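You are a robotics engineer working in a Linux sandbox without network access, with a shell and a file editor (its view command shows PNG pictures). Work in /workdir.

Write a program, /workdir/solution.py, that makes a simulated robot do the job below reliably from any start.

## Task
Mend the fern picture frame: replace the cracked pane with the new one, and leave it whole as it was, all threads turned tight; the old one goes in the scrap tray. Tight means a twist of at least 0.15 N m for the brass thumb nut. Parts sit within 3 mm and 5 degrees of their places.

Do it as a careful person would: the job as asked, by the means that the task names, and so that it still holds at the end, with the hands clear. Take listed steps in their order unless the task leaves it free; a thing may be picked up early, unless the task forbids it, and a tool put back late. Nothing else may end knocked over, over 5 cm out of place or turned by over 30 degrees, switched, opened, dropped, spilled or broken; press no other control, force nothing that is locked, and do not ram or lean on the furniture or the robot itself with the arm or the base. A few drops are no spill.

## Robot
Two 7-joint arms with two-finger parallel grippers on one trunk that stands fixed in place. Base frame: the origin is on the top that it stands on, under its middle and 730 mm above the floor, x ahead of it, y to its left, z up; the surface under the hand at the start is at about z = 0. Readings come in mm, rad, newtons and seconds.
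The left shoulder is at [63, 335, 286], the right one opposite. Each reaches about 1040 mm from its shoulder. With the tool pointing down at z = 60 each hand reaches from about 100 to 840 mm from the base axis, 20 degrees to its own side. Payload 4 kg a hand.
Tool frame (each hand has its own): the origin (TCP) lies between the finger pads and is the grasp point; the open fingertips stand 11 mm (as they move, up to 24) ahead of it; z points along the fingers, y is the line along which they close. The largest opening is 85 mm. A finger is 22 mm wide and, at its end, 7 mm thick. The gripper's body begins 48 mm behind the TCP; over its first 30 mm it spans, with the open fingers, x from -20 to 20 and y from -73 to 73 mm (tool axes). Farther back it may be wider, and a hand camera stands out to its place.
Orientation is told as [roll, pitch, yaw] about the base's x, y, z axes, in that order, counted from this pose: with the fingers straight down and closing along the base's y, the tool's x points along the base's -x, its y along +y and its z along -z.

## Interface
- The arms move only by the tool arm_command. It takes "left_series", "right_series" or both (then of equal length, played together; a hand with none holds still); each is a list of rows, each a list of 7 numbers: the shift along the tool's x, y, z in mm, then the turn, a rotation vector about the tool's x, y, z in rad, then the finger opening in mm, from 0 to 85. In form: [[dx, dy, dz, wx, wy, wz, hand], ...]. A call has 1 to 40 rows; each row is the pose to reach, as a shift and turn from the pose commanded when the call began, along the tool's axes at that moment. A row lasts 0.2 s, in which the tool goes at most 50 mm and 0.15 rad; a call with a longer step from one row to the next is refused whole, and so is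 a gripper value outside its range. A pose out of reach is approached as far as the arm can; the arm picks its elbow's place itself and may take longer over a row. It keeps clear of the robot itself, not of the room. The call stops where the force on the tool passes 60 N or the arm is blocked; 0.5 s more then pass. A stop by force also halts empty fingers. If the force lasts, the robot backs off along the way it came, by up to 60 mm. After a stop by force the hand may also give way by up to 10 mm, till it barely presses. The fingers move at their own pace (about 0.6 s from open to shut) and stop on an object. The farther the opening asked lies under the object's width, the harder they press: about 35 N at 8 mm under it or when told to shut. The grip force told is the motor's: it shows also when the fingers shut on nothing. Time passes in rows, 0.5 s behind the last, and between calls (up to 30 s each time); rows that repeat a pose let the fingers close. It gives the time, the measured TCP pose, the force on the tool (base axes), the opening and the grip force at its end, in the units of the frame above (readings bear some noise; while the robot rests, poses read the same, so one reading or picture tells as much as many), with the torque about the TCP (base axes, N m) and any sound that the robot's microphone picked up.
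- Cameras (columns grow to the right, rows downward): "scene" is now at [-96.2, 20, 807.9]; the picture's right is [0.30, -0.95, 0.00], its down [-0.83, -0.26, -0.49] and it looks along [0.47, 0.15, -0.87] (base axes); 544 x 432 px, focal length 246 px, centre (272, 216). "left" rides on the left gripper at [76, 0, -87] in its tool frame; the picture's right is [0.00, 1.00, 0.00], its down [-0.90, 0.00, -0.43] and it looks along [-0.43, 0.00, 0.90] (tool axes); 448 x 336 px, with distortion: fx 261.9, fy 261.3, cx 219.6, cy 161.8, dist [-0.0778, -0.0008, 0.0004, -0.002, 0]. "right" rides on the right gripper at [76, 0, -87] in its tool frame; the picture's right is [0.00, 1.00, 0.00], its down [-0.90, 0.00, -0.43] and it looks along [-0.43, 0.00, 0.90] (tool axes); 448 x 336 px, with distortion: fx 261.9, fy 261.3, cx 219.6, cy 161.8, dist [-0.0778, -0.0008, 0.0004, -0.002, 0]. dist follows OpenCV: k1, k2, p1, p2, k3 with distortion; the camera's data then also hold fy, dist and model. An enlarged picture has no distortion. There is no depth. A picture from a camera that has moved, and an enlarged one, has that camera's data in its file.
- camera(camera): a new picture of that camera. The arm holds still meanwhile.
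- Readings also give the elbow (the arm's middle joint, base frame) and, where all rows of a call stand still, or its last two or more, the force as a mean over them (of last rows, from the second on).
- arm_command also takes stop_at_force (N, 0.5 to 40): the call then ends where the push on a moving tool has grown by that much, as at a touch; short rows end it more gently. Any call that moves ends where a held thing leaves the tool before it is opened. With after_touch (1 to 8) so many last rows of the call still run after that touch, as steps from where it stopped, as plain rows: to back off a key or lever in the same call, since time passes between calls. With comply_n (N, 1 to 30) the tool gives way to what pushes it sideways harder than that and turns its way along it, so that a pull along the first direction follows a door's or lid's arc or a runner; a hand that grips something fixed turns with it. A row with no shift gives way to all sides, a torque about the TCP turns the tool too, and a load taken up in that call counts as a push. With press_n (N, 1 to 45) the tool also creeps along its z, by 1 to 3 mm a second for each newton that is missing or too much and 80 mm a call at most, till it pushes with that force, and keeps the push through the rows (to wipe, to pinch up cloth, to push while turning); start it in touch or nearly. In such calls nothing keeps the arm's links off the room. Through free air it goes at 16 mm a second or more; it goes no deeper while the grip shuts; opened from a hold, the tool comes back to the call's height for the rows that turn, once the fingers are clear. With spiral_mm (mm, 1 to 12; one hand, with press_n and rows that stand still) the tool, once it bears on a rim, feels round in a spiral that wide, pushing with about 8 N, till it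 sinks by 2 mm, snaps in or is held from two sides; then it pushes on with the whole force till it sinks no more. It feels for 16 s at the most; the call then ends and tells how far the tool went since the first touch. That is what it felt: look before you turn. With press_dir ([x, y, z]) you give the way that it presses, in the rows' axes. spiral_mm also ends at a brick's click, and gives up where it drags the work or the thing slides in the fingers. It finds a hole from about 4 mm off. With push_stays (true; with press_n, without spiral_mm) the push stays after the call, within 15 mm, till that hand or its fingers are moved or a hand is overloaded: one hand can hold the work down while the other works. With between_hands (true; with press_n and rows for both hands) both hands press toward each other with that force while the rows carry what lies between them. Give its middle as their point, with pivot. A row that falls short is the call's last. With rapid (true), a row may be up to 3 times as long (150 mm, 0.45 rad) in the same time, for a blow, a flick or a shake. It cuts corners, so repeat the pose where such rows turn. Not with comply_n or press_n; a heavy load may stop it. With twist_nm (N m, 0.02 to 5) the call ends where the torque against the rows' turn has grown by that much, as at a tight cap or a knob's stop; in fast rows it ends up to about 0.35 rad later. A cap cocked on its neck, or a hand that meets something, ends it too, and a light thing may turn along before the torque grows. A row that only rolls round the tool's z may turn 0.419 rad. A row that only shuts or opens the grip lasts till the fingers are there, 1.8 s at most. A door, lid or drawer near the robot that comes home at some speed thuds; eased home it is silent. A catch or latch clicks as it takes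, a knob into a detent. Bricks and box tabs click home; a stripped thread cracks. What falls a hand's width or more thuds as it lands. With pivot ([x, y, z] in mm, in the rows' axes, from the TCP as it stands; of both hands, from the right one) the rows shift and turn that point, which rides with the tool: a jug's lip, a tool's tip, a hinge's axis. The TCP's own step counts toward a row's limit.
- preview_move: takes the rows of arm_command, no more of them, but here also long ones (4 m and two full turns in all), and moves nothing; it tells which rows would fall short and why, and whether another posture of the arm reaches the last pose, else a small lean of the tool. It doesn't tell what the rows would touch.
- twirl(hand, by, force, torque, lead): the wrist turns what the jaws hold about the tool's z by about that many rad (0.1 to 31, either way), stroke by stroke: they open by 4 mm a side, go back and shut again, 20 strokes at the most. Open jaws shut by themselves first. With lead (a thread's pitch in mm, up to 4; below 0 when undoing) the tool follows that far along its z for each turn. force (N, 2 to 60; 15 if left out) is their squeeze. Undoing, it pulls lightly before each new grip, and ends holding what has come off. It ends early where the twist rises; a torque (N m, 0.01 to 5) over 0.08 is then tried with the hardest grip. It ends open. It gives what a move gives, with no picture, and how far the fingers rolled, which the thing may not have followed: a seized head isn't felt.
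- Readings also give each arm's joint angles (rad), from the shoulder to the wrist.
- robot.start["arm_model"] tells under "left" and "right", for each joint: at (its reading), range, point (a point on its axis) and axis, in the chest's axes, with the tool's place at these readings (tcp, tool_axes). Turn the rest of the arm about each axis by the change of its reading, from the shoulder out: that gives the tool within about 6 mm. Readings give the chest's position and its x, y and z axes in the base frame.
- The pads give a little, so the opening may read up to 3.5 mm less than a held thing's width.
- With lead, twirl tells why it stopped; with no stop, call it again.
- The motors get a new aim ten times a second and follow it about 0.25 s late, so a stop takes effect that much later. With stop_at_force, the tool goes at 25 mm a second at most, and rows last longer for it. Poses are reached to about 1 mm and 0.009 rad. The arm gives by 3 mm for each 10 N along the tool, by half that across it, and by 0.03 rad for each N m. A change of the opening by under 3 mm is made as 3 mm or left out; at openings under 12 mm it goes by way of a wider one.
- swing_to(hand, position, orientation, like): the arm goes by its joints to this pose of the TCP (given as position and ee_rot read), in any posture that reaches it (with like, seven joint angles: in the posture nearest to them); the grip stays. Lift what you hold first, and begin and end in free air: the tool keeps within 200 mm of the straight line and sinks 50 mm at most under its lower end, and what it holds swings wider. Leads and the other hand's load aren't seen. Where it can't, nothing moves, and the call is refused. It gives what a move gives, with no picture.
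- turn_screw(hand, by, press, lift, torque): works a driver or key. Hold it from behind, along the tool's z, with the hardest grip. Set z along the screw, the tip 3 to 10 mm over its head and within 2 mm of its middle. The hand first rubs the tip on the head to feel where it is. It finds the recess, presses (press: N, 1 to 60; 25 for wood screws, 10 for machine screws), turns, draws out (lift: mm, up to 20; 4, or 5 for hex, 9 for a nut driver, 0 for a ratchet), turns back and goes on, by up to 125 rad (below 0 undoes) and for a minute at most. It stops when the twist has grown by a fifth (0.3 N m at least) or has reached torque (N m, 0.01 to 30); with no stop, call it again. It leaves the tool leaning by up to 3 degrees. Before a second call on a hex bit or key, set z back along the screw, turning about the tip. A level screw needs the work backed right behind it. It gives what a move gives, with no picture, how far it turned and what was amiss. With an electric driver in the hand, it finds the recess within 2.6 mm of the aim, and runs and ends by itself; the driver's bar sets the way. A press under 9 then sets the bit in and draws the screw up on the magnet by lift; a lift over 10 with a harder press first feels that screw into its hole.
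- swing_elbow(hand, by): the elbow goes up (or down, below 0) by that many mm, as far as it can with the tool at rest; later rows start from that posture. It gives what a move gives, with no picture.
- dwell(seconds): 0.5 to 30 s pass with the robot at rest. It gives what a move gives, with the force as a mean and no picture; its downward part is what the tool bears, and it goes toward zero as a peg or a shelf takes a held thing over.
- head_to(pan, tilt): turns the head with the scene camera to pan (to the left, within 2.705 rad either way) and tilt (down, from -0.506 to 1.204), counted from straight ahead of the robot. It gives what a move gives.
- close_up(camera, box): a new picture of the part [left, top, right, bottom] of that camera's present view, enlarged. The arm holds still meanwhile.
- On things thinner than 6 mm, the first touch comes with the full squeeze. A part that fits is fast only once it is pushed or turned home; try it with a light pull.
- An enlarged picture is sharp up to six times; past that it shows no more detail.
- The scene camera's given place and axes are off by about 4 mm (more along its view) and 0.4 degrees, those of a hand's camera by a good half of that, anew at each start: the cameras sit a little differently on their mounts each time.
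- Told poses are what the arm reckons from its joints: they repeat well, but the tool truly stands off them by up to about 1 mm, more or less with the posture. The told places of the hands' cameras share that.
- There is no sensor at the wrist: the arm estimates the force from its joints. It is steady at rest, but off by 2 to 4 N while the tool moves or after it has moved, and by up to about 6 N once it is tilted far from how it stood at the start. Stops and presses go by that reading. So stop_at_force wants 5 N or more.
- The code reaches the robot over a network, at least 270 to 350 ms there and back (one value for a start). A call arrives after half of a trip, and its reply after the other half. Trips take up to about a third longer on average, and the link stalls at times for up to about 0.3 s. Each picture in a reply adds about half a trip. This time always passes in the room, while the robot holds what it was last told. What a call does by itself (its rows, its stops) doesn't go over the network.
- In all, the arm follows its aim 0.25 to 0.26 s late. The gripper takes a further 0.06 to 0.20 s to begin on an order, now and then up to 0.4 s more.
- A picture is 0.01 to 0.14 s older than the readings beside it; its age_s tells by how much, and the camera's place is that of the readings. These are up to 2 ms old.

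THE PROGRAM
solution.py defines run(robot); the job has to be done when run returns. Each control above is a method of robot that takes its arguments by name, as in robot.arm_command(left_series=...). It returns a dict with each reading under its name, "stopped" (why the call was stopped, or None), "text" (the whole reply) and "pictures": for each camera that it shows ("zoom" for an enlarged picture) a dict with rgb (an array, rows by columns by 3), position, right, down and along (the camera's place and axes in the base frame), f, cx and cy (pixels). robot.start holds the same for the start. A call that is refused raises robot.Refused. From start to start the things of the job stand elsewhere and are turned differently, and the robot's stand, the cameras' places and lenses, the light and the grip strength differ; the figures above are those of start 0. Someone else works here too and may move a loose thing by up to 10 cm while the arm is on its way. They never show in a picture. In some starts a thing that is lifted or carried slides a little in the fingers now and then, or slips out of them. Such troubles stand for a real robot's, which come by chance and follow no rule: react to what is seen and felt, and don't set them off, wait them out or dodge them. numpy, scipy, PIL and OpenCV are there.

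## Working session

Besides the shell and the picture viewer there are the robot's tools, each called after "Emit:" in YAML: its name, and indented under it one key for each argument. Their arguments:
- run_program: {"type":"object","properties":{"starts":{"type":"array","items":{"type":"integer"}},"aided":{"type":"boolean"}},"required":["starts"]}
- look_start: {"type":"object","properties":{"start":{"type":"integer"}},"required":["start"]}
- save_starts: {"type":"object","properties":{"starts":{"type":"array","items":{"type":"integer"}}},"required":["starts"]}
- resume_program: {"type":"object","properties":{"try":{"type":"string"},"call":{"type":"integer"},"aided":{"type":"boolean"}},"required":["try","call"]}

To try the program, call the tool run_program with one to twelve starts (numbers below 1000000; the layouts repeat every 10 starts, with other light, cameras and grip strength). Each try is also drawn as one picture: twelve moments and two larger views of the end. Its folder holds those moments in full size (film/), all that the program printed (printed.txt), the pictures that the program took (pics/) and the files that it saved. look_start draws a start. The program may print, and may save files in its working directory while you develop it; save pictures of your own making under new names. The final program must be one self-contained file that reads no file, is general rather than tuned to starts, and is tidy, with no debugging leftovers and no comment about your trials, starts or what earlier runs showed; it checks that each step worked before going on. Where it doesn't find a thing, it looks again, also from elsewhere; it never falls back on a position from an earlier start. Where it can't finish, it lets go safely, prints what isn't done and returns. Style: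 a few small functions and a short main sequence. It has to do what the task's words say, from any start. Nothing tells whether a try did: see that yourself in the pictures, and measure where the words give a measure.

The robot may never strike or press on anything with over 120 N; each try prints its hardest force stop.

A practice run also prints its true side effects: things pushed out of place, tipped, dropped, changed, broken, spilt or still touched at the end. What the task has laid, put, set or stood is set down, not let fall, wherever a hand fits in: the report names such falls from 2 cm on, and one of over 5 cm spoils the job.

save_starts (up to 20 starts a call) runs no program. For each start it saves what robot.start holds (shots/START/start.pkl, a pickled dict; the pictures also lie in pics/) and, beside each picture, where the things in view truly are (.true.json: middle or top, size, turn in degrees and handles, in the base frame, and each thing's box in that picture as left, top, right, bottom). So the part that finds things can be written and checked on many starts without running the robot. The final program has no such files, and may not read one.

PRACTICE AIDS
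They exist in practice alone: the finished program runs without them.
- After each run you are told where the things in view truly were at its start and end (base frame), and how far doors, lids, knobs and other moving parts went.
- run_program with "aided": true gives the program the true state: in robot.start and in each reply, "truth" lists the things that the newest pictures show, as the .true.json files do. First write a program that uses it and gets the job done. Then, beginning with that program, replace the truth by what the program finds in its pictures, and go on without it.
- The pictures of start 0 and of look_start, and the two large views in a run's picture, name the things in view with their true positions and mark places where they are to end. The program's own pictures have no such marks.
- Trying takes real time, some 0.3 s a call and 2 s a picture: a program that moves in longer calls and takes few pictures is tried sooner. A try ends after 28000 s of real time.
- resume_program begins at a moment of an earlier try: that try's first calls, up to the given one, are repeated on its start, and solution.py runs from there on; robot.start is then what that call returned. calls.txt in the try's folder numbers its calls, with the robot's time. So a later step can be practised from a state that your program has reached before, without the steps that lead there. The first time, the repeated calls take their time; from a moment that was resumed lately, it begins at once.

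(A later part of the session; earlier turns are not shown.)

```bash
cd /workdir && cat src/c_arm.py src/d_plan.py
```

```text
# ---------------------------------------------------------------- the arms

class Arm:
    """One arm with its hand camera. Keeps the commanded pose, since rows count from it."""
    CLEAR = 160  # at this height the fingers pass over every thing of the job

    def __init__(self, robot, name, resting_place):
        self.robot, self.name, self.side = robot, name, 1 if name == "left" else -1
        self.reply = robot.start
        self.shoulder = np.array([60, 330 * self.side, 286])
        self.rest = self.facing(np.array(resting_place))
        self.aim, self.opening = self.pose, 85
        self.lens, self.lens_pose, self.lens_error = robot.start["pictures"][name], self.pose, np.zeros(3)

    def read(self, reading):
        return np.array(self.reply[f"{self.name}_{reading}"], float)

    @property
    def pose(self):
        pose = shift(*self.read("position"))
        pose[:3, :3] = Rotation.from_euler("xyz", self.read("ee_rot")).as_matrix()
        return pose @ turn("y", np.pi)

    @property
    def loaded(self):
        return self.read("finger_force") > 10 and self.read("grip_width") > 1.5

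    @property
    def resting(self):
        return self.aim is self.rest

    def above(self, point, z, twist=0.0):
        """Fingers down over a point, the wrist twisted that far from the middle of its range."""
        x, y = point[:2] - self.shoulder[:2]
        return flat(*point[:2], np.arctan2(y, x) + twist, z) @ DOWN

    def twist(self, pose):
        return -yaw_of(inv(self.above(pose[:3, 3], 0)) @ pose)

    def viewing(self, point, distance, twist=0.0):
        """The pose for looking down on a point from a distance, as upright as the arm reaches."""
        for lean in np.arange(0, 0.7, 0.05):
            pose = (self.above(point, point[2]) @ turn("y", lean) @ turn("z", -twist)
                    @ shift(max(0.3 * distance - 40, 0), 0, -distance))
            if self.posture(pose)[3] > 0.45:
                break
        return pose

    def posture(self, pose, flipped=False):
        """Joint angles that reach a pose with the elbow up and the wrist bent one way or the other."""
        upper, fore, hand = 421, 314, 310
        wrist = carry(pose, (0, 0, -hand)) - self.shoulder
        heading = np.arctan2(wrist[1], wrist[0])
        elbow = np.arccos(np.clip((wrist @ wrist - upper ** 2 - fore ** 2) / (2 * upper * fore), -1, 1))
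        lean = np.arctan2(norm(wrist[:2]), wrist[2]) - np.arctan2(fore * np.sin(elbow), upper + fore * np.cos(elbow))
        rest = turn("y", -lean - elbow) @ turn("z", -heading) @ pose
        way = -1 if flipped else 1
        return np.array([-self.side * heading, lean, 0, elbow,
                         self.side * np.arctan2(way * rest[1, 2], way * rest[0, 2]),
                         way * np.arccos(np.clip(rest[2, 2], -1, 1)),
                         self.side * np.arctan2(-way * rest[2, 1], way * rest[2, 0])])

    def slack(self, pose, flipped=False):
        """How far the arm stays from the trunk, and its joints (at the hand's length) from their limits."""
        q = np.abs(self.posture(pose, flipped))
        links = np.linspace(self.shoulder, carry(pose, (0, 0, -310)), 12)
        return min(norm(links[:, :2], axis=1).min() - 90,
                   300 * min(2.5 - q[3], q[3] - 0.4, 2.9 - q[4], 2.0 - q[5], q[5] - 0.35, 2.8 - q[6]))

    def elbow(self, pose):
        """Where the elbow is, seen from above. Twisting a downward hand leads it aside."""
        q = self.posture(pose)
        ahead, aside = 421 * np.sin(q[1]), 75 * self.twist(pose) * pose[2, 2]
        return carry(flat(*self.shoulder[:2], -self.side * q[0]), (ahead, aside, 0))

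    def can_pass(self, poses, flipped, enough):
        """Whether the arm goes straight from pose to pose with enough slack, no joint winding past its end."""
        way = [pose for ends in zip(poses, poses[1:]) for pose in line(*ends, 5)]
        return (all(self.slack(pose, flipped) >= enough for pose in way)
                and np.abs(np.diff([self.posture(pose, flipped) for pose in way], axis=0)).max() < 2)

    def aloft(self, pose):
        """A pose lifted into free air by the shoulder alone."""
        hinge = flat(*self.shoulder[:2], -self.side * self.posture(pose)[0], self.shoulder[2])
        while pose[2, 3] < 270:
            pose = hinge @ turn("y", -0.02) @ inv(hinge) @ pose
        return pose

    def swing_directly(self, target, flipped=False):
        angles = Rotation.from_matrix((target @ turn("y", np.pi))[:3, :3]).as_euler("xyz")
        self.reply = self.robot.swing_to(hand=self.name, position=target[:3, 3].tolist(),
                                         orientation=angles.tolist(), like=self.posture(target, flipped).tolist())
        self.aim = self.pose if self.reply["stopped"] else target

    def swing(self, target, flipped=False):
        """Go to a pose by the joints, by a detour if the robot finds no direct way."""
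        for pose in (self.aim, target):
            with suppress(self.robot.Refused):
                return self.swing_directly(target, flipped)
            with suppress(self.robot.Refused):
                self.swing_directly(self.facing(pose[:3, 3]))
        return self.swing_directly(target, flipped)

    def play(self, rows, **guards):
        """Run rows as they are; tells whether they ran without a stop."""
        rows = np.array(rows, float)
        holding = self.loaded and rows[:, 6].max() <= self.opening
        self.reply = self.robot.arm_command(**{f"{self.name}_series": rows.tolist()}, **guards)
        self.aim, self.opening = self.aim @ from_step(rows[-1, :6]), rows[-1, 6]
        ran = not self.reply["stopped"] and "out of reach" not in self.reply["text"]
        if not ran or "press_n" in guards:
            self.aim = self.pose
        if holding and not self.loaded:
            raise Dropped(f"a part slipped out of the {self.name} hand")
        if "blocked" in str(self.reply["stopped"]):
            raise Unfinished(f"something is in the {self.name} arm's way")
        return ran

    def follow(self, poses, openings, **guards):
        """Pass through poses, one a row."""
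        rows = list(zip(poses, np.broadcast_to(openings, len(poses))))
        return all(self.play([[*as_step(inv(self.aim) @ pose), opening] for pose, opening in rows[k:k + 40]], **guards)
                   for k in range(0, len(rows), 40))

    def move(self, *targets, opening=None, stride=40, **guards):
        """Go straight from pose to pose, stride mm a row."""
        poses = [self.aim]
        for target in targets:
            step = as_step(inv(poses[-1]) @ target)
            poses += line(poses[-1], target, int(0.999 + max(norm(step[:3]), 300 * norm(step[3:])) / stride))
        return self.follow(poses[1:] or poses, self.opening if opening is None else opening, **guards)

    def hop(self, *targets, **how):
        """Go straight up, over the things from pose to pose, and straight down at the last."""
        start, *way = (at_height(pose, max(pose[2, 3], self.CLEAR)) for pose in (self.aim, *targets))
        free = self.aim[2, 3] > self.CLEAR - 1 or self.move(start, stride=20)
        if abs(np.prod(self.read("joint angles")[1:3])) > 0.3:  # the elbow has strayed aside
            self.reply = self.robot.swing_elbow(hand=self.name, by=400)
        through = free and self.move(*way, targets[-1], **how)
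        if not through and (self.reply["stopped"] or not self.is_at(targets[-1])):
            raise Unfinished(f"the {self.name} arm did not get through")

    def travel(self, target, **how):
        """Hop to a pose with the fingers down. Long ways and long turns of the wrist keep well away from the trunk."""
        past_trunk = apart(self.aim, target) > 80 and min(self.aim[0, 3], target[0, 3]) < 250
        if abs(self.twist(target) - self.twist(self.aim)) < 1 and not past_trunk:
            return self.hop(target, **how)
        _, y, z = (self.aim + target)[:3, 3] / 2
        lane = np.array([320, np.clip(y, 0, self.shoulder[1] + 510)])
        before, middle, after = (self.above(lane, max(z, self.CLEAR), twist)
                                 for twist in (self.twist(self.aim), 0, self.twist(target)))
        self.hop(before, middle, **how)
        return self.hop(after, target, **how)

    def is_at(self, pose):
        return norm(as_step(inv(self.pose) @ pose) * (1, 1, 1, 50, 50, 50)) < 4

    def reach(self, hold, opening):
        """Lower the open fingers around a thing; tells whether nothing was in their way."""
        self.grip(opening)
        return self.move(hold @ shift(z=-30), hold, stride=5, stop_at_force=12) and self.is_at(hold)

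    def facing(self, point):
        """The resting pose, swung round toward a point as far as the trunk leaves room."""
        heading = self.side * max(self.side * yaw_of(self.above(point, 0)), -0.9)
        return flat(*self.shoulder[:2], heading, 400) @ shift(340) @ DOWN

    def stand_by(self):
        if not self.resting:
            self.travel(self.facing(self.aim[:3, 3]))
            self.swing(self.rest)

    def come_out(self, point):
        if self.resting:
            self.swing(self.facing(point))

    def twirl(self, by, torque):
        """Turn a nut on along its thread; tells how far, and whether the twist has reached that torque."""
        self.reply = self.robot.twirl(hand=self.name, by=by, force=25, torque=torque, lead=PITCH)
        self.aim, self.opening = self.pose, self.read("grip_width")
        if "nothing" in str(self.reply["stopped"]):
            raise Dropped("the nut has come off its stud")
        return self.reply["fingers rolled"], "torque asked" in str(self.reply["stopped"])

    def rise(self, by, **how):
        return self.move(raised(self.aim, by), **how)

    def grip(self, opening):
        """Drive the fingers; tells where they stopped."""
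        self.move(self.aim, opening=opening)
        return self.read("grip_width")

    def let_go(self):
        """Lower what the hand holds till it rests on something, open, and draw back."""
        if self.loaded:
            self.move(at_height(self.aim, 25), stride=5, stop_at_force=8)
        self.grip(min(self.read("grip_width") + 14, 85))
        self.move(self.aim @ shift(z=-45), stride=5, stop_at_force=15)

    def look(self, points=None):
        """A picture with the fingers blacked out, enlarged as far as it still holds these points."""
        seen_as = None if points is None else carry(self.lens_pose @ inv(self.pose), points)
        picture = close_up(self.robot, self.name, self.lens, seen_as)
        picture["position"] = picture["position"] - self.pose[:3, :3] @ self.lens_error
        gap = self.read("grip_width") / 2
        tip = 27 - gap ** 2 / 140
        finger = ((12, gap - 2, tip), (12, gap + 15, tip), (20, gap / 2 + 50, -35), (20, 70, -60), (20, 0, -60))
        for side in (1, -1):
            black_out(picture, carry(self.pose, [(s * x, side * y, z) for x, y, z in finger for s in (1, -1)]))
        return picture


def close_up(robot, camera, whole, points):
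    size = np.array(whole["rgb"].shape[1::-1])
    pixels = np.clip([(0, 0), size] if points is None else project(whole, points), 0, size)
    half = size * max(*np.ptp(pixels, axis=0) / size, 1 / 6) / 2
    middle = np.clip((pixels.min(0) + pixels.max(0)) / 2, half, size - half)
    box = np.r_[middle - half, middle + half].round().astype(int).tolist()
    return robot.close_up(camera=camera, box=box)["pictures"]["zoom"]


# ---------------------------------------------------------------- planning

# Balls (x, y, z, radius, in the tool's frame) that cover the hand and wrist.
HAND = np.array([(0, s * y, z, r) for s in (1, -1) for y, z, r in ((24, 8, 13), (42, -30, 17), (50, -76, 19))]
                + [(0, 0, -100, 42), (0, 0, -150, 40), (0, 0, -200, 40), (0, 0, -250, 42), (0, 0, -310, 54),
                   (-38, 0, -112, 22), (70, 0, -102, 26), (50, 22, -168, 32), (50, -22, -168, 32)], float)
COLUMNS = np.array([(60, 330, 64), (60, -330, 64), (0, 0, 60)], float)  # the robot's own: x, y, radius
BORDER = np.vstack([outline(105, 80, 0, 0)[::6, :3], corners(105, 80)])  # of the frame and of its rim
ROOM = 14       # the clearance that is wanted everywhere
NEAR = 120      # the distance for a close look
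NUT_GRIP = 27   # the tool's height over the foot of a nut that it holds
STROKE = 4.1    # how far the wrist turns a nut in one go

# How a pane is tilted up from each place, or let down on it: the line that it hinges on (x, z), how far
# it slides away meanwhile, then in degrees the open hand's lean, the pane's least and its greatest tilt.
Scoop = namedtuple("Scoop", "hinge z creep lean low high")
AT_BLOCK = Scoop(70, BLOCK_TOP, 8, 36, -1, 22)
AT_FRAME = Scoop(88, PANE_SEAT, 0, 14, -1, 6.5)
AT_TRAY = Scoop(105, TRAY_FLOOR, 0, 55, 9, 50)


def box_distance(points, size):
    beyond = np.abs(points) - size
    return norm(np.maximum(beyond, 0), axis=-1) + np.minimum(beyond.max(-1), 0)


def distance_to(name, pose, points):
    points = carry(inv(on_mat(pose)), points)
    kind = name.split()[0]
    distance = box_distance(points, SIZES[kind])
    if kind in HOLLOWS:
        *half, floor = HOLLOWS[kind]
        distance = np.maximum(distance, -box_distance(points - (0, 0, 480 + floor), (*half, 500)))
    if kind == "frame":
        distance = np.minimum(distance, box_distance(np.abs(points) - STUDS[0] - (0, 0, NUT_SEAT), SIZES["nut"]))
    return distance


class Bench:
    """The robot, and where the job's things lie. Whatever else hides the mat counts as a tall obstacle."""
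    CELL = 4
    FLOOR = grid((-100, 660), (-600, 900), 0, CELL)

    def __init__(self, robot):
        self.robot = robot
        self.arms = self.left, self.right = Arm(robot, "left", (60, 680)), Arm(robot, "right", (380, -300))
        self.things, self.rim_on, self.rim_bed, self.tray_level = {}, True, None, TRAY_FLOOR
        self.free = np.zeros(self.FLOOR.shape[:2], bool)
        self.to_obstacle, self.right_edge = np.zeros(self.free.shape), 0.0

    def other(self, arm):
        return self.left if arm is self.right else self.right

    def chart(self, picture):
        """Add the mat that a picture shows, and what the known things hide of it."""
        free = ndimage.binary_opening(materials(colours(picture, self.FLOOR))["mat"]).astype(np.uint8)
        eye = picture["position"]
        for name, pose in self.things.items():
            half_x, half_y, height = SIZES[name.split()[0]]
            box = carry(on_mat(pose), np.vstack([corners(half_x + 12, half_y + 12, z) for z in (0, height + 8)]))
            shadow = eye + (box - eye) * eye[2] / (eye[2] - box[:, 2:])
            cells = ((shadow - self.FLOOR[0, 0])[:, 1::-1] / self.CELL).round().astype(np.int32)
            cv2.fillConvexPoly(free, cv2.convexHull(cells), 1)
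        self.free |= free > 0
        blocked = ndimage.binary_opening(~self.free, iterations=2)
        self.to_obstacle = self.CELL * ndimage.distance_transform_edt(~blocked)
        self.right_edge = self.FLOOR[self.to_obstacle > 20][:, 1].min() - 20

    def room(self, points, radius=0.0, **changed):
        """The least clearance of balls at these points. Changed things lie elsewhere, or with None nowhere."""
        cells = np.moveaxis((points - self.FLOOR[0, 0])[..., :2] / self.CELL, -1, 0)
        gaps = [ndimage.map_coordinates(self.to_obstacle, cells, order=1),
                (norm(points[..., None, :2] - COLUMNS[:, :2], axis=-1) - COLUMNS[:, 2]).min(-1)]
        gaps += [distance_to(name, pose, points)
                 for name, pose in {**self.things, **changed}.items() if pose is not None]
        return np.min(np.array(gaps) - radius, axis=(0, -1))

    def level_at(self, point):
        """The height of what a nut at this point would stand on."""
        for name, half, z in (("frame", WINDOW, RIM_SEAT), ("frame", SIZES["base"], NUT_SEAT),
                              ("tray", SIZES["tray"], self.tray_level)):
            if box_distance(carry(inv(self.things[name]), point)[:2], half[:2]) < 0:
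                return z
        return 0

    def ease(self, arm, poses, flipped=False, **changed):
        """The least clearance or joint slack of an arm over these poses."""
        balls, radii = np.vstack([carry(pose, HAND[:, :3]) for pose in poses]), np.tile(HAND[:, 3], len(poses))
        return min(self.room(balls, radii, **changed),
                   *norm((balls - self.other(arm).rest[:3, 3])[:, :2], axis=1) - radii - 80,
                   *(min(arm.slack(pose, flipped), arm.elbow(pose)[1] - 70 - self.right_edge) for pose in poses))


def studs_of(frame):
    return {f"stud {k}": frame @ shift(*stud) for k, stud in enumerate(STUDS)}


def nut_arm(bench, point):
    """The arm that turns a nut at this point most easily: (ease, arm)."""
    twists = np.linspace(-STROKE, STROKE, 7) / 2
    return best((bench.ease(arm, [arm.above(point, 108, twist) for twist in twists], frame=None), arm)
                for arm in bench.arms)


def from_right(pose):
    """The same thing's pose on the mat, with x pointing to the robot's left."""
    return flat(*pose[:2, 3], yaw_of(pose) % np.pi)


def bed_in(tray):
    """Where the old pane is to lie, with x pointing to the robot's right."""
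    return from_right(tray) @ turn("z", np.pi) @ shift(12)


def tilted(place, scoop, degrees):
    return place @ shift(scoop.hinge, 0, scoop.z) @ turn("y", np.radians(degrees)) @ shift(-scoop.hinge)


def scoop_path(place, scoop, grip, count=8):
    """Tool poses from beside a pane, by way of one finger under its edge, to holding it tilted."""
    poses = []
    for rest in np.linspace(1, 0, count):
        edge = tilted(place, scoop, scoop.high + rest * (scoop.low - scoop.high)) @ shift(-105)
        poses.append(edge @ turn("y", np.radians(rest * (scoop.lean - scoop.low))) @ shift(105, 0, 28 * rest)
                     @ grip @ shift(z=scoop.creep + 5 * rest ** 2))
    beside = shift(*-8 * place[:3, 0]) @ poses[0]
    return [beside @ shift(z=-36), beside, *poses]


def turned_over(grip):
    """The same grip, for the pane upside down."""
    return shift(z=4) @ turn("x", np.pi) @ grip


def edge_grips():
    """The tool's poses, in a pane's frame, that pinch its short edge; the squarest first."""
    for slant, along, camera in product((0, 10, -10, 20, -20, 30, -30), (0, 15, -15), (1, -1)):
        yield (shift(-80, along, 2) @ turn("z", np.radians(slant)) @ shift(-24)
               @ turn("y", np.pi / 2) @ turn("z", camera * np.pi / 2))


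def way_to_tray(frame, tray, grip):
    """Tool poses that swing the old pane down under the hand, and on till it leans in the tray."""
    return [raised(tilted(frame, AT_FRAME, AT_FRAME.high), 150) @ grip,
            *(raised(tilted(bed_in(tray), AT_TRAY, tilt), z) @ turned_over(grip) for tilt, z in ((90, 135), (70, 60)))]


def way_to_frame(frame, pane, grip):
    return [raised(tilted(pane, AT_BLOCK, AT_BLOCK.high), 65) @ grip,
            raised(tilted(frame, AT_FRAME, AT_BLOCK.high), 60) @ grip]


def pane_grip(bench, frame, old, enough):
    """A grip and wrist posture with enough room to take the old pane to the tray or to fetch the new one."""
    arm, tray, pane, frame = bench.right, bench.things["tray"], from_right(bench.things["pane"]), from_right(frame)
    bare = dict(frame=None, tray=None, pane=None, base=frame, **studs_of(frame))
    for grip, flipped in product(edge_grips(), (False, True)):
        near = scoop_path(frame, AT_FRAME, grip, 2)
        if bench.ease(arm, near, flipped, frame=None, tray=None) < enough:
            continue
        if old:
            way, far = way_to_tray(frame, tray, grip), scoop_path(bed_in(tray), AT_TRAY, turned_over(grip), 3)
        else:
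            way, far = way_to_frame(frame, pane, grip)[::-1], scoop_path(pane, AT_BLOCK, grip, 3)
        if bench.ease(arm, far, flipped, **bare) >= enough and arm.can_pass(near + way + far[::-1], flipped, enough):
            return grip, flipped
    return None


def bar_grip(bench, start, end, **changed):
    """The easiest hold on a bar to take the rim from one pose to another: (ease, arm, grip)."""
    options = []
    for arm, (x, y), yaw in product(bench.arms[::-1], ((0, 66), (0, -66), (91, 0), (-91, 0)), (0, np.pi)):
        grip = flat(x, y, yaw + (np.pi / 2 if x else 0), 26) @ DOWN
        way = [at_height(pose @ grip, arm.CLEAR) for pose in line(start, end, 4)]
        ease = bench.ease(arm, [start @ grip, *way, end @ grip], frame=None, rim=None)
        for hold in (pose @ grip for pose in (start, end) if pose[2, 3] < RIM_SEAT):
            over_mat = carry(hold, corners(11, 29, 20))[:, 2].min()
            ease = min(ease, bench.ease(arm, [hold], frame=None, rim=None, **changed), 5 * over_mat)
        options.append((min(ease, ROOM if x else 2 * ROOM), arm, grip))
    return best(options)


def rim_grip(bench, frame, place, start=None):
    start = raised(frame, RIM_SEAT) if start is None else start
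    return bar_grip(bench, start, place, glass=frame, **studs_of(frame))


def spots_around(point, step):
    spots = grid((60, 600), (-200, 800), 0, step).reshape(-1, 3)
    return spots[np.argsort(norm(spots - point, axis=1))]


def rim_place(bench, frame, enough):
    """The nearest pose on the free mat to which a hand can take the rim with enough room, or None."""
    spots, yaws = spots_around(frame[:3, 3], 15), yaw_of(frame) + np.radians(sorted(range(-75, 91, 15), key=abs))
    rooms = [bench.room(spots[:, None] + carry(turn("z", yaw), BORDER), frame=frame, rim=None) for yaw in yaws]
    for i, j in np.argwhere(np.transpose(rooms) >= enough):
        place = flat(*spots[i, :2], yaws[j])
        if (all(bench.room(carry(raised(pose, 130), BORDER)) >= enough for pose in line(frame, place, 4))
                and rim_grip(bench, frame, place)[0] >= enough):
            return place
    return None


def nut_grip(nut, lean=0.0):
    """The tool's pose for holding a loose nut, leaning toward its camera, the fingertips just off the ground."""
    between_pads = nut @ shift(-4 * np.sin(lean), 0, 3 + 10 * abs(np.sin(lean)))
    return between_pads @ turn("y", lean) @ shift(z=NUT_GRIP - 3) @ DOWN


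def poised(hold):
    """The pose from which a hand comes down to this hold on a nut."""
    return at_height(hold @ shift(z=-30), max(Arm.CLEAR, hold[2, 3] + 90))


def nut_hold(bench, arm, point, leans=(0,), yaws=None, **changed):
    """The easiest way round to hold a nut at these leans, upright with a view of it: (ease, the nut's pose)."""
    options = []
    for yaw in yaws or yaw_of(arm.above(point, 0)) + 0.4 * np.array(sorted(range(-6, 7), key=abs)):
        nut = flat(*point[:2], yaw, point[2])
        holds = [nut_grip(nut, lean) for lean in leans]
        ways = [pose for hold in holds for pose in (hold, poised(hold), *line(poised(hold), hold @ shift(z=-30), 2))]
        wrist = min(300 * (1.25 - abs(arm.posture(hold)[4])) for hold in holds)  # beyond that it may flip over
        sight = 0 if any(leans) else min(bench.room(carry(holds[0], [(24, 0, -56)]), 12, **changed), 0)
        options.append((min(bench.ease(arm, ways, **changed), wrist, ROOM) + 10 * sight, nut))
    return best(options)


def nut_approach(bench, arm, name, axis):
    """How to take a nut where it is, as squarely as there is room for: (its pose, the hand's lean)."""
    options, along_its_ribs = [], None if axis is None else (axis, axis + np.pi)
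    for yaws, lean in ((along_its_ribs, 0), *product([None], (0, -0.25, 0.25, -0.5, 0.5, -0.8))):
        ease, nut = nut_hold(bench, arm, bench.things[name][:3, 3], [lean], yaws, **{name: None})
        options.append((min(ease, 0), nut, lean))
    return best(options)[1:]


def nut_place(bench, arm, *leans):
    """The nearest pose on the mat for a nut, with room for an upright hand. For leans besides, tray or pane will do."""
    ease, place = -8, None
    for point in spots_around(arm.aim[:3, 3], 25 if leans else 10):
        point[2] = bench.level_at(point)
        gap = bench.room(point[None] + (0, 0, 16), 26)
        if gap > ease and point[2] <= (RIM_SEAT if leans else 0):
            hand_ease, nut = nut_hold(bench, arm, point, (0, *leans))
            ease, place = best([(ease, place), (min(gap, hand_ease), nut)])
        if ease > 9:
            break
    if place is None:
        raise Unfinished("there is no room to set a nut down")
    return place


def can_work(bench, frame, enough):
    """Whether the frame can slide to this pose and be mended there."""
    return (bench.room(carry(frame, BORDER), frame=None) >= enough
            and all(nut_arm(bench, point)[0] >= enough for point in carry(frame, STUDS))
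            and all(pane_grip(bench, frame, old, enough) for old in (True, False))
            and rim_place(bench, frame, min(enough, 5)) is not None)


def work_place(bench):
    """The nearest pose of the frame at which the hands have room for every step."""
    frame = bench.things["frame"]
    changes = sorted(product(range(-150, 151, 15), range(-150, 151, 15), range(-40, 41, 10)),
                     key=lambda change: norm(np.multiply(change, (1, 1, 1.5))))
    for enough, (x, y, degrees) in product((ROOM, ROOM / 2, 0), changes):
        pose = shift(x, y) @ frame @ turn("z", np.radians(degrees))
        if can_work(bench, pose, enough):
            return pose
    raise Unfinished("there is no room to work on the frame")
```

```bash
cd /workdir && cat src/e_find.py
```

```text
# ---------------------------------------------------------------- finding things

# What a thing is known by: a rectangle or ring of a material (height, outer and inner half size,
# how much more of it nearby counts against it), and edges that lie at some height.
Look = namedtuple("Look", "patch edges z")
LOOKS = {"frame": Look(("oak", 80, (105, 80), (76, 51)), RIM_EDGES, RIM_SEAT),
         "base": Look(("paper", 42, (98, 73)), PAPER_EDGES, 0),
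         "rim": Look(("oak", 9, (105, 80), (76, 51)), RIM_EDGES, 0),
         "pane": Look(("felt", BLOCK_TOP, (70, 45), (0, 0), 2.5), PANE_EDGES, BLOCK_TOP),
         "tray": Look(("grey", 15, (135, 110)), TRAY_EDGES, 0)}


def look_of(bench, name):
    return LOOKS["base" if name == "frame" and not bench.rim_on else name]


def fallen_rim(picture):
    """The best fit of a rim that may lie or lean on other things."""
    material, top, *shape = LOOKS["rim"].patch
    guesses = [raised(spot(picture, material, top + z, *shape)[1], z) for z in (0, 30, 60, 90)]
    return best(fit(picture, RIM_EDGES, fit(picture, RIM_EDGES, guess, 24, ANY_WAY)[1], 8, ANY_WAY) for guess in guesses)


def recognise(picture, look, expected):
    """A thing's pose in a picture, where it is expected or elsewhere; None if it doesn't show."""
    patch, edges, z = look
    share, pose = fit(picture, edges, expected)
    if share < 0.85:
        share, pose = best([(share, pose), fit(picture, edges, raised(spot(picture, *patch)[1], z))])
    if share < 0.85 and look is LOOKS["rim"]:
        share, pose = best([(share, pose), fit(picture, edges, expected, 8, ANY_WAY), fallen_rim(picture)])
    if share < 0.65:
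        return None
    if look is not LOOKS["rim"] or carry(pose, STUDS)[:, 2].max() < 6:
        pose = on_mat(pose)
    return pose @ turn("z", 0 if pose[:3, 0] @ expected[:3, 0] > 0 else np.pi)


def overview(bench, *names, ruled_out=()):
    """Rough poses of things, from the head with both arms aside."""
    for arm in bench.arms:
        arm.stand_by()
    for pan, tilt in ((0.25, 1.15), (0.6, 1.0), (-0.1, 1.0)):
        bench.robot.head_to(pan=pan, tilt=tilt)
        picture = white_balanced(bench.robot.camera(camera="scene")["pictures"]["scene"])
        for pose in ruled_out:
            black_out(picture, carry(pose, corners(80, 60, 50)))
        found = {name: spot(picture, *look_of(bench, name).patch) for name in names}
        if all(score > 0.5 for score, _ in found.values()):
            bench.things.update({name: pose for name, (_, pose) in found.items()})
            return picture
    raise Unfinished(f"can't find all of these: {', '.join(names)}")


def view(bench, arm, pose, shown=None):
    """Bring a hand to a pose, with the other arm aside, and take a picture."""
    bench.other(arm).stand_by()
    arm.come_out(pose[:3, 3])
    arm.travel(pose, opening=None if arm.loaded else 85)
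    return arm.look(shown)


def find(bench, arm, name, point=(0, 0, 0), distance=220, twist=0.0):
    """A thing's pose, seen from over one of its points. Follows the thing if it has been moved."""
    (half_x, half_y, _), look = SIZES[name], look_of(bench, name)
    tried = []
    for farther in (0, 80) * 4:
        expected = raised(bench.things[name], look.z)
        shown = carry(expected, corners(half_x + 20 + farther, half_y + 20 + farther, 10))
        picture = view(bench, arm, arm.viewing(carry(expected, point), distance + farther, twist), shown)
        pose = recognise(picture, look, expected)
        if pose is not None:
            bench.things[name] = pose
            if apart(pose, expected) < 25:
                return pose
        elif farther:
            overview(bench, name, ruled_out=tried)
            tried.append(bench.things[name])
    raise Unfinished(f"can't make out the {name}")


def loose_nuts(bench, picture, k, around, reach):
    """Where a picture shows nuts, on the mat or on things, that are not known to be others; the nearest first."""
    for name, pose in {**studs_of(raised(bench.things["frame"], NUT_SEAT)), **bench.things}.items():
        if name[-1].isdigit() and name[-1] != str(k):
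            black_out(picture, carry(pose, np.vstack([corners(11, 11), corners(11, 11, 15)])))
    feet = [foot for z in (0, bench.tray_level, RIM_SEAT, NUT_SEAT)
            for foot in nuts_seen(picture, (*around[:2], z), reach)
            if bench.level_at(foot) == z and bench.room(foot[None], **dict.fromkeys(bench.things)) > 0]
    return sorted(feet, key=lambda foot: norm((foot - around)[:2]))


def look_at_nut(bench, arm, k, foot):
    """Look closely where a nut should be, and note where it is. Tells its attitude, or None."""
    name = f"nut {k}"
    for _ in range(3):
        _, nut = nut_hold(bench, arm, foot, **{name: None})
        pose = poised(nut_grip(nut))
        if bench.ease(arm, [pose]) < -25:
            break
        picture = view(bench, arm, pose, carry(nut, corners(38, 38, 8)))
        feet = loose_nuts(bench, picture, k, foot, 35)
        if not feet:
            break
        foot, bench.things[name] = feet[0], shift(*feet[0])
        if norm(foot - nut[:3, 3]) < 8:
            return nut_attitude(picture, foot)
    return None


def views_around(bench, arm, point):
    """Pictures of a point's surroundings: from the head, then from a hand at one place after another."""
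    arm.stand_by()
    whole = bench.robot.camera(camera="scene")["pictures"]["scene"]
    yield close_up(bench.robot, "scene", whole, point + corners(200, 200))
    for near in spots_around(point, 120)[:20]:
        if bench.ease(arm, [arm.viewing(near, 280)]) > 5:
            yield view(bench, arm, arm.viewing(near, 280))


def find_nut(bench, arm, k):
    """Note where a loose nut is and tell its attitude. Looks around, from several sides, if it has strayed."""
    last = bench.things[f"nut {k}"][:3, 3]
    last[2] = bench.level_at(last)
    sightings = (foot for picture in views_around(bench, arm, last)
                 for foot in loose_nuts(bench, picture, k, last, 400)[:2])
    for foot in chain([last], sightings):
        attitude = look_at_nut(bench, arm, k, foot)
        if attitude:
            return attitude
    raise Unfinished("can't find a nut")


def still_there(picture, look, pose):
    """Whether a picture shows some of a thing's edges at this pose, and no better match nearby."""
    here, _ = fit(picture, look.edges, raised(pose, look.z), 7, IN_PLANE)
    share, seen = search(picture, look.edges, raised(pose, look.z), 40, IN_PLANE)
    return here > 0.2 and (apart(seen, pose) < 8 or share < here + 0.1)


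def seated(picture, edges, seat):
    """Whether a picture shows a plate lying level at its seat."""
    share, seen = fit(picture, edges, seat, 4, IN_PLANE)
    return share > 0.75 and apart(seen, seat) < 3


def calibrate(bench, arm):
    """Learn how far the hand camera sits off its told place, from two opposite views of the rim."""
    rim = raised(find(bench, arm, "frame"), RIM_SEAT)
    slopes, seen = [], []
    for twist in (np.pi / 2, -np.pi / 2):
        _, pose = fit(view(bench, arm, arm.viewing(rim[:3, 3], NEAR, twist)), RIM_EDGES, rim)
        slopes.append(np.hstack([arm.pose[:3, :3], np.eye(3, 2)]))
        seen.append(pose[:3, 3] - rim[:3, 3])
    errors = np.linalg.lstsq(np.vstack(slopes), np.hstack(seen), rcond=None)[0]
    arm.lens_error, bench.things["frame"] = errors[:3], shift(*errors[3:]) @ bench.things["frame"]


def survey(bench):
    """Find the frame, the new pane and the tray, and chart the free mat."""
    for arm in bench.arms:
        arm.swing(arm.rest)
    picture = overview(bench, "frame", "pane", "tray")
    rough = bench.things["frame"]
    find(bench, bench.left, "pane")
    from_left = bench.left.look()
    find(bench, bench.right, "tray", distance=290)
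    calibrate(bench, bench.right)
    picture["position"] = picture["position"] + (bench.things["frame"] - rough)[:3, 3]
    bench.chart(picture)
    bench.chart(from_left)
```

```bash
cd /workdir && cat src/f_steps.py
```

```text
# ---------------------------------------------------------------- handling

@contextmanager
def carrying(bench, arm, name, grip):
    """If the thing slips out meanwhile, skip the rest and note where to look for it."""
    try:
        yield
    except Dropped:
        bench.things[name] = raised(on_mat(arm.pose @ inv(grip)), RIM_SEAT)


def held_pose(arm, watcher, edges, grip):
    """How well a held plate shows, and its pose. The holding hand's camera can tell only a clear sag."""
    expected = arm.pose @ inv(grip)
    picture = watcher.look(carry(expected, corners(125, 100)))
    if watcher is not arm:
        return search(picture, edges, expected, 10, ANY_WAY)
    share, level = search(picture, edges, expected, 0, IN_PLANE)
    about_the_pads = 3 + np.abs(grip[:3, 1]).argmax()
    return best([(share + 0.08, level), search(picture, edges, expected, 10, (*LEVEL, about_the_pads))])


def lower_on_studs(arm, watcher, edges, grip, seat):
    """Line a held plate's holes up with the studs by sight and let it down. Tells the grip as seen, or None."""
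    hover = raised(seat, 30)
    for tolerance in np.linspace(0.8, 2, 12):
        share, pose = held_pose(arm, watcher, edges, grip)
        if share < 0.55:
            break
        held, lined_up = inv(pose) @ arm.pose, hover @ inv(pose) @ arm.aim
        if (norm((carry(pose, STUDS) - carry(hover, STUDS)) * (1, 1, 0.3), axis=1).max() < tolerance
                and arm.rise(-17, stride=2, stop_at_force=10)
                and tilt_between(held_pose(arm, watcher, edges, grip)[1], seat) < 1.5
                and (arm.rise(-13, stride=2, stop_at_force=10) or (arm.pose - seat @ held)[2, 3] < 1.5)):
            return held
        arm.move(lined_up, stride=3)
    return None


# ---------------------------------------------------------------- the rim

def find_bar(bench, arm, name, grip):
    """The pose of the rim or of the whole frame, seen from over a hold on one of its bars."""
    return find(bench, arm, name, grip[:3, 3] * (0.6, 0.6, 0), NEAR, arm.twist(bench.things[name] @ grip))


def grip_bar(bench, arm, name, grip):
    """Take hold of a bar, unless the thing lies elsewhere than this hold was chosen for."""
    expected, pose = bench.things[name], find_bar(bench, arm, name, grip)
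    hold = raised(pose, LOOKS[name].z) @ grip
    if apart(hold, expected @ grip) < 10 and arm.reach(hold, 44) and abs(arm.grip(18) - 28) < 3:
        return True
    arm.grip(44)
    return False


def misfit(pose, goal):
    """How far the frame's corners are from where they would be at a goal."""
    return norm(carry(pose, STUDS) - carry(goal, STUDS), axis=1).max()


def slide_frame(bench, goal):
    """Slide the whole frame over the mat. Wrist and pads give under the load, so the last bit goes by sight."""
    if misfit(bench.things["frame"], goal) < 6:
        return True
    end = raised(goal, RIM_SEAT)
    _, arm, grip = bar_grip(bench, raised(bench.things["frame"], RIM_SEAT), end)
    if not grip_bar(bench, arm, "frame", grip):
        return False
    arm.move(*(pose @ grip for pose in line(raised(bench.things["frame"], RIM_SEAT), end, 4)), stride=7)
    for _ in range(5):
        share, seen = fit(arm.look(), RIM_EDGES, end, 16, IN_PLANE)
        if share < 0.55 or misfit(seen, end) < 1.5:
            break
        arm.move(end @ inv(seen) @ arm.aim, stride=4)
    arm.grip(44)
    bench.things["frame"] = goal
    return misfit(find_bar(bench, arm, "frame", grip), goal) < 6


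def lay_rim_down(bench, arm, grip):
    hold = bench.rim_bed @ grip
    arm.hop(raised(hold, 15), stride=20)
    arm.move(hold, stride=4)
    arm.grip(44)
    bench.things["rim"] = bench.rim_bed


def lay_rim_aside(bench):
    """Bring the rim to its bed on the mat, from the frame or from wherever it has got to."""
    name = "frame" if bench.rim_on else "rim"
    _, arm, grip = rim_grip(bench, bench.things["frame"], bench.rim_bed, raised(bench.things[name], LOOKS[name].z))
    if not grip_bar(bench, arm, name, grip):
        return False
    with carrying(bench, arm, "rim", grip):
        if not arm.rise(30, stride=4, stop_at_force=15):
            arm.let_go()
            return False
        lay_rim_down(bench, arm, grip)
    bench.rim_on = False
    return misfit(find_bar(bench, arm, "rim", grip), bench.rim_bed) < 8


def put_on_rim(bench):
    if misfit(bench.things["rim"], bench.rim_bed) > 10 and not lay_rim_aside(bench):
        return False
    _, arm, grip = rim_grip(bench, bench.things["frame"], bench.things["rim"])
    seat = raised(find_bar(bench, arm, "frame", grip), RIM_SEAT)
    if not grip_bar(bench, arm, "rim", grip):
        return False
    with carrying(bench, arm, "rim", grip):
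        arm.hop(raised(seat, 35) @ grip, stride=20)
        if lower_on_studs(arm, arm, RIM_EDGES, grip, seat) is None:
            lay_rim_down(bench, arm, grip)
    arm.grip(44)
    bench.rim_on = seated(view(bench, arm, arm.viewing(seat[:3, 3], NEAR, arm.twist(seat @ grip))), RIM_EDGES, seat)
    if bench.rim_on:
        del bench.things["rim"]
    return bench.rim_on


# ---------------------------------------------------------------- the nuts

NUT_SQUEEZE = 12  # the opening asked for to hold a nut


def roll(arm, by, opening, pitch=0.0):
    """Drive the fingers, then roll the hand along a thread."""
    arm.play([[0, 0, pitch * angle / (2 * np.pi), 0, 0, angle, opening] for angle in np.linspace(0, by, 11)])


def over_stud(bench, arm, k, z, twist):
    """The hand's pose over a stud, from a close look at the frame."""
    return arm.above(carry(find(bench, arm, "frame", STUDS[k], NEAR, twist), STUDS[k]), z, twist)


def thread_holds(arm, pull=6):
    """Pull at the held nut by some mm; tells whether it stays on its stud, and if so eases off again."""
    arm.follow([raised(arm.aim, pull)] * 3, NUT_SQUEEZE)
    lag, load = (arm.aim - arm.pose)[2, 3], -arm.read("ft_force")[2]
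    holds = load > 2 and load + 3.3 * lag > 7
    if holds:
        arm.rise(-pull)
    return holds


def unscrew(bench, arm, k):
    """Turn a nut off its stud stroke by stroke; tells whether the hand has it."""
    if arm.reach(over_stud(bench, arm, k, NUT_SEAT + NUT_GRIP, -STROKE / 2), 36):
        for stroke in range(1, 16):
            roll(arm, -STROKE, NUT_SQUEEZE, PITCH)
            if stroke * STROKE > 2 * np.pi * TURNS and not thread_holds(arm):
                return arm.loaded
            roll(arm, STROKE, 32)
    arm.let_go()
    return False


def start_thread(bench, arm, k):
    """Set the held nut on its stud, feeling for the tip if need be, and turn it till the thread holds it."""
    for feel in (False, True):
        arm.move(over_stud(bench, arm, k, STUD_TIP + NUT_GRIP + 8, STROKE / 2))
        if not arm.rise(-11, stride=1.5, stop_at_force=9) or feel:
            arm.follow([arm.aim] * 3, NUT_SQUEEZE, press_n=8, spiral_mm=3)
        roll(arm, STROKE, NUT_SQUEEZE, PITCH)
        if thread_holds(arm):
            arm.grip(34)
            arm.move(at_height(arm.pose, STUD_TIP + NUT_GRIP - 3))
            return True
    return False


def tighten(arm):
    """Turn a started nut down till it proves tight twice. Fingers that slip first are asked for less, though enough."""
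    turned, proofs = 0, 0
    for by, torque in ((15, 0.25), (15, 0.25), (8, 0.25), (4, 0.25), (4, 0.2), (4, 0.2), (4, 0.17), (4, 0.17)):
        roll(arm, arm.twist(arm.pose) - 1.4, 34)
        rolled, tight = arm.twirl(by, torque)
        turned += rolled / (2 * np.pi)
        proofs += tight and turned > TURNS - 2
        if proofs == 2:
            return True
    return False


def set_nut_down(bench, arm, k, lean=0.0, next_lean=0.0):
    """Set the held nut down with the hand at a lean, where it can be taken at another; tells its pose."""
    nut = nut_place(bench, arm, *filter(None, (lean, next_lean)))
    hold = nut_grip(nut, lean)
    arm.travel(poised(hold), stride=30)
    arm.move(hold @ shift(z=-30), stride=30)
    arm.move(hold, stride=4, stop_at_force=9)
    arm.grip(34)
    bench.things[f"nut {k}"] = nut
    return nut


def change_grip(bench, arm, k, old_lean, new_lean):
    """Set the held nut down with the hand at one lean, and take it up again at another."""
    hold = nut_grip(set_nut_down(bench, arm, k, old_lean, new_lean), new_lean)
    arm.move(raised(arm.aim, 4), raised(hold, 4), hold, stride=15)
    if abs(arm.grip(NUT_SQUEEZE) - 22) > 2:
        arm.grip(34)
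        raise Dropped("the fingers missed the nut")
    del bench.things[f"nut {k}"]


def pick_up_nut(bench, arm, k):
    """Tells whether the hand has a loose nut, upright and square. Any other is stood right first."""
    quarters, axis = find_nut(bench, arm, k)
    nut, lean = nut_approach(bench, arm, f"nut {k}", axis)
    if apart(nut, studs_of(bench.things["frame"])[f"stud {k}"]) < 6:
        return unscrew(bench, arm, k)
    hold = nut_grip(nut, lean)
    arm.travel(poised(hold))
    if not (arm.reach(hold, 36) and 13 < arm.grip(NUT_SQUEEZE) < 29 and arm.loaded):
        arm.let_go()
        return False
    del bench.things[f"nut {k}"]
    if lean or abs(arm.read("grip_width") - 22) > 2:
        arm.move(hold @ shift(z=-30), stride=15)
        set_nut_down(bench, arm, k, lean, 0 if lean else -np.pi / 4)
        return False
    for quarters_left in range(quarters, 0, -1):
        change_grip(bench, arm, k, 0, -np.pi / 4)
        (change_grip if quarters_left > 1 else set_nut_down)(bench, arm, k, np.pi / 4, 0)
    return quarters == 0


def take_off_nut(bench, arm, k):
    get_hold = pick_up_nut if f"nut {k}" in bench.things else unscrew
    with carrying(bench, arm, f"nut {k}", DOWN):
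        if get_hold(bench, arm, k):
            place = set_nut_down(bench, arm, k)
            return find_nut(bench, arm, k)[0] == 0 and apart(bench.things[f"nut {k}"], place) < 10
    return False


def put_on_nut(bench, arm, k):
    with carrying(bench, arm, f"nut {k}", DOWN):
        if not pick_up_nut(bench, arm, k):
            return False
        if not start_thread(bench, arm, k):
            set_nut_down(bench, arm, k)
            return False
        if not tighten(arm):
            raise Unfinished("a nut does not get tight on its seat")
        bench.things.pop(f"nut {k}", None)
    return f"nut {k}" not in bench.things


# ---------------------------------------------------------------- the panes

SCOOP_OPENINGS = np.linspace(60, 14, 8)


def choose_pane_grip(bench, old):
    for enough in (ROOM, 9, 4, 0, -5):
        choice = pane_grip(bench, bench.things["frame"], old, enough)
        if choice:
            return choice
    raise Unfinished("there is no room to grip the pane")


def leave_pane(arm):
    arm.move(raised(arm.aim, 40), arm.aloft(arm.aim))
    arm.swing(arm.rest)


def let_down(arm, path):
    """Open the fingers, lower the pane's edge on the lower one and draw that out."""
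    arm.move(path[-1], stride=3)
    arm.grip(SCOOP_OPENINGS[-1])
    arm.follow(path[:1:-1], SCOOP_OPENINGS[::-1])
    arm.move(*path[1::-1], stride=4)
    leave_pane(arm)


def scoop_up(arm, look, place, scoop, grip, flipped):
    """Slip a finger under a pane's edge, tilt the pane up on it and pinch it."""
    path = scoop_path(place, scoop, grip)
    arm.move(at_height(arm.aim, 300))
    arm.swing(arm.aloft(path[0]), flipped)
    arm.move(raised(path[0], 40), opening=SCOOP_OPENINGS[0])
    if still_there(arm.look(), look, place):
        if arm.move(*path[:3], stride=5, stop_at_force=15):
            arm.follow(path[2:], SCOOP_OPENINGS)
            if 2 < arm.grip(0) < 6:
                return True
        arm.move(path[1], stride=4, opening=SCOOP_OPENINGS[0])
    leave_pane(arm)
    return False


def scrap_old_pane(bench):
    arm = bench.right
    tray, frame = find(bench, arm, "tray", distance=290), from_right(find(bench, arm, "frame", distance=260))
    grip, flipped = choose_pane_grip(bench, True)
    if not scoop_up(arm, LOOKS["base"], frame, AT_FRAME, grip, flipped):
        return False
    if not (arm.rise(45, stride=3, stop_at_force=15) and arm.loaded):
        let_down(arm, scoop_path(frame, AT_FRAME, grip))
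        return False
    path = scoop_path(bed_in(tray), AT_TRAY, turned_over(grip))
    if not arm.move(*way_to_tray(frame, tray, grip), raised(path[-1], 15), stride=20):
        raise Unfinished("the cracked pane did not get to the tray")
    let_down(arm, path)
    bench.tray_level += 4
    tray = find(bench, arm, "tray", distance=290)
    if search(arm.look(carry(tray, corners(150, 125))), PANE_EDGES, raised(tray, AT_TRAY.z), 20, IN_PLANE)[0] < 0.65:
        raise Unfinished("the cracked pane does not lie in the tray")
    return True


def put_on_new_pane(bench):
    arm, watcher = bench.right, bench.left
    pane, frame = from_right(find(bench, watcher, "pane")), from_right(bench.things["frame"])
    watcher.stand_by()
    grip, flipped = choose_pane_grip(bench, False)
    if not scoop_up(arm, LOOKS["pane"], pane, AT_BLOCK, grip, flipped):
        return False
    arm.move(*way_to_frame(frame, pane, grip), raised(tilted(frame, AT_FRAME, AT_FRAME.high), 40) @ grip, stride=15)
    watcher.come_out(frame[:3, 3])
    watcher.travel(min((frame @ turn("z", yaw) @ shift(10, 0, 325) @ DOWN for yaw in (0, np.pi)),
                       key=lambda pose: abs(watcher.twist(pose))))
    frame = recognise(watcher.look(carry(frame, corners(125, 100, 42))), LOOKS["base"], frame)
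    if frame is not None:
        grip = lower_on_studs(arm, watcher, PANE_EDGES, grip, tilted(frame, AT_FRAME, AT_FRAME.high))
    if frame is None or grip is None:
        raise Unfinished("the new pane does not go on the studs")
    watcher.stand_by()
    let_down(arm, scoop_path(frame, AT_FRAME, grip))
    frame = find(bench, arm, "frame")
    if not seated(arm.look(carry(frame, corners(125, 100, PANE_SEAT))), PANE_EDGES, raised(frame, PANE_SEAT)):
        raise Unfinished("the new pane does not sit on the studs")
    return True


# ---------------------------------------------------------------- the job

def plan(bench):
    """The job's steps, each with its name and its arguments. A step tells whether it worked."""
    home, place = bench.things["frame"], work_place(bench)
    nuts = [(nut_arm(bench, point)[1], k) for k, point in enumerate(carry(place, STUDS))]
    return [("make room", make_room, place),
            *((f"take nut {k + 1} off", take_off_nut, arm, k) for arm, k in nuts),
            ("take the rim off", lay_rim_aside),
            ("lay the cracked pane in the scrap tray", scrap_old_pane),
            ("put the new pane on", put_on_new_pane),
            ("put the rim on", put_on_rim),
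            *((f"turn nut {k + 1} on tight", put_on_nut, arm, k) for arm, k in nuts),
            ("slide the frame back", slide_frame, home)]


def make_room(bench, place):
    """Bring the frame to its work place, and keep a place free for the rim."""
    if not slide_frame(bench, place):
        return False
    calibrate(bench, bench.left)
    for enough in (ROOM, 9, 5, 0):
        bench.things["rim"] = bench.rim_bed = rim_place(bench, bench.things["frame"], enough)
        if bench.rim_bed is not None:
            return True
    raise Unfinished("there is no room to lay the rim down")


def insist(bench, step, arguments):
    for _ in range(12):
        with suppress(Dropped):
            if step(bench, *arguments):
                return
    raise Unfinished("a step failed again and again")


def run(robot):
    bench, to_do = Bench(robot), [("the whole job",)]
    try:
        survey(bench)
        to_do = plan(bench)
        while to_do:
            _, step, *arguments = to_do[0]
            insist(bench, step, arguments)
            del to_do[0]
        for arm in bench.arms:
            arm.stand_by()
    except (Unfinished, robot.Refused) as reason:
        for arm in bench.arms:
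            with suppress(Unfinished, robot.Refused):
                arm.let_go()
        print(f"Stopped: {reason}. Not done: {'; '.join(name for name, *_ in to_do) or 'parking the arms'}.")
```

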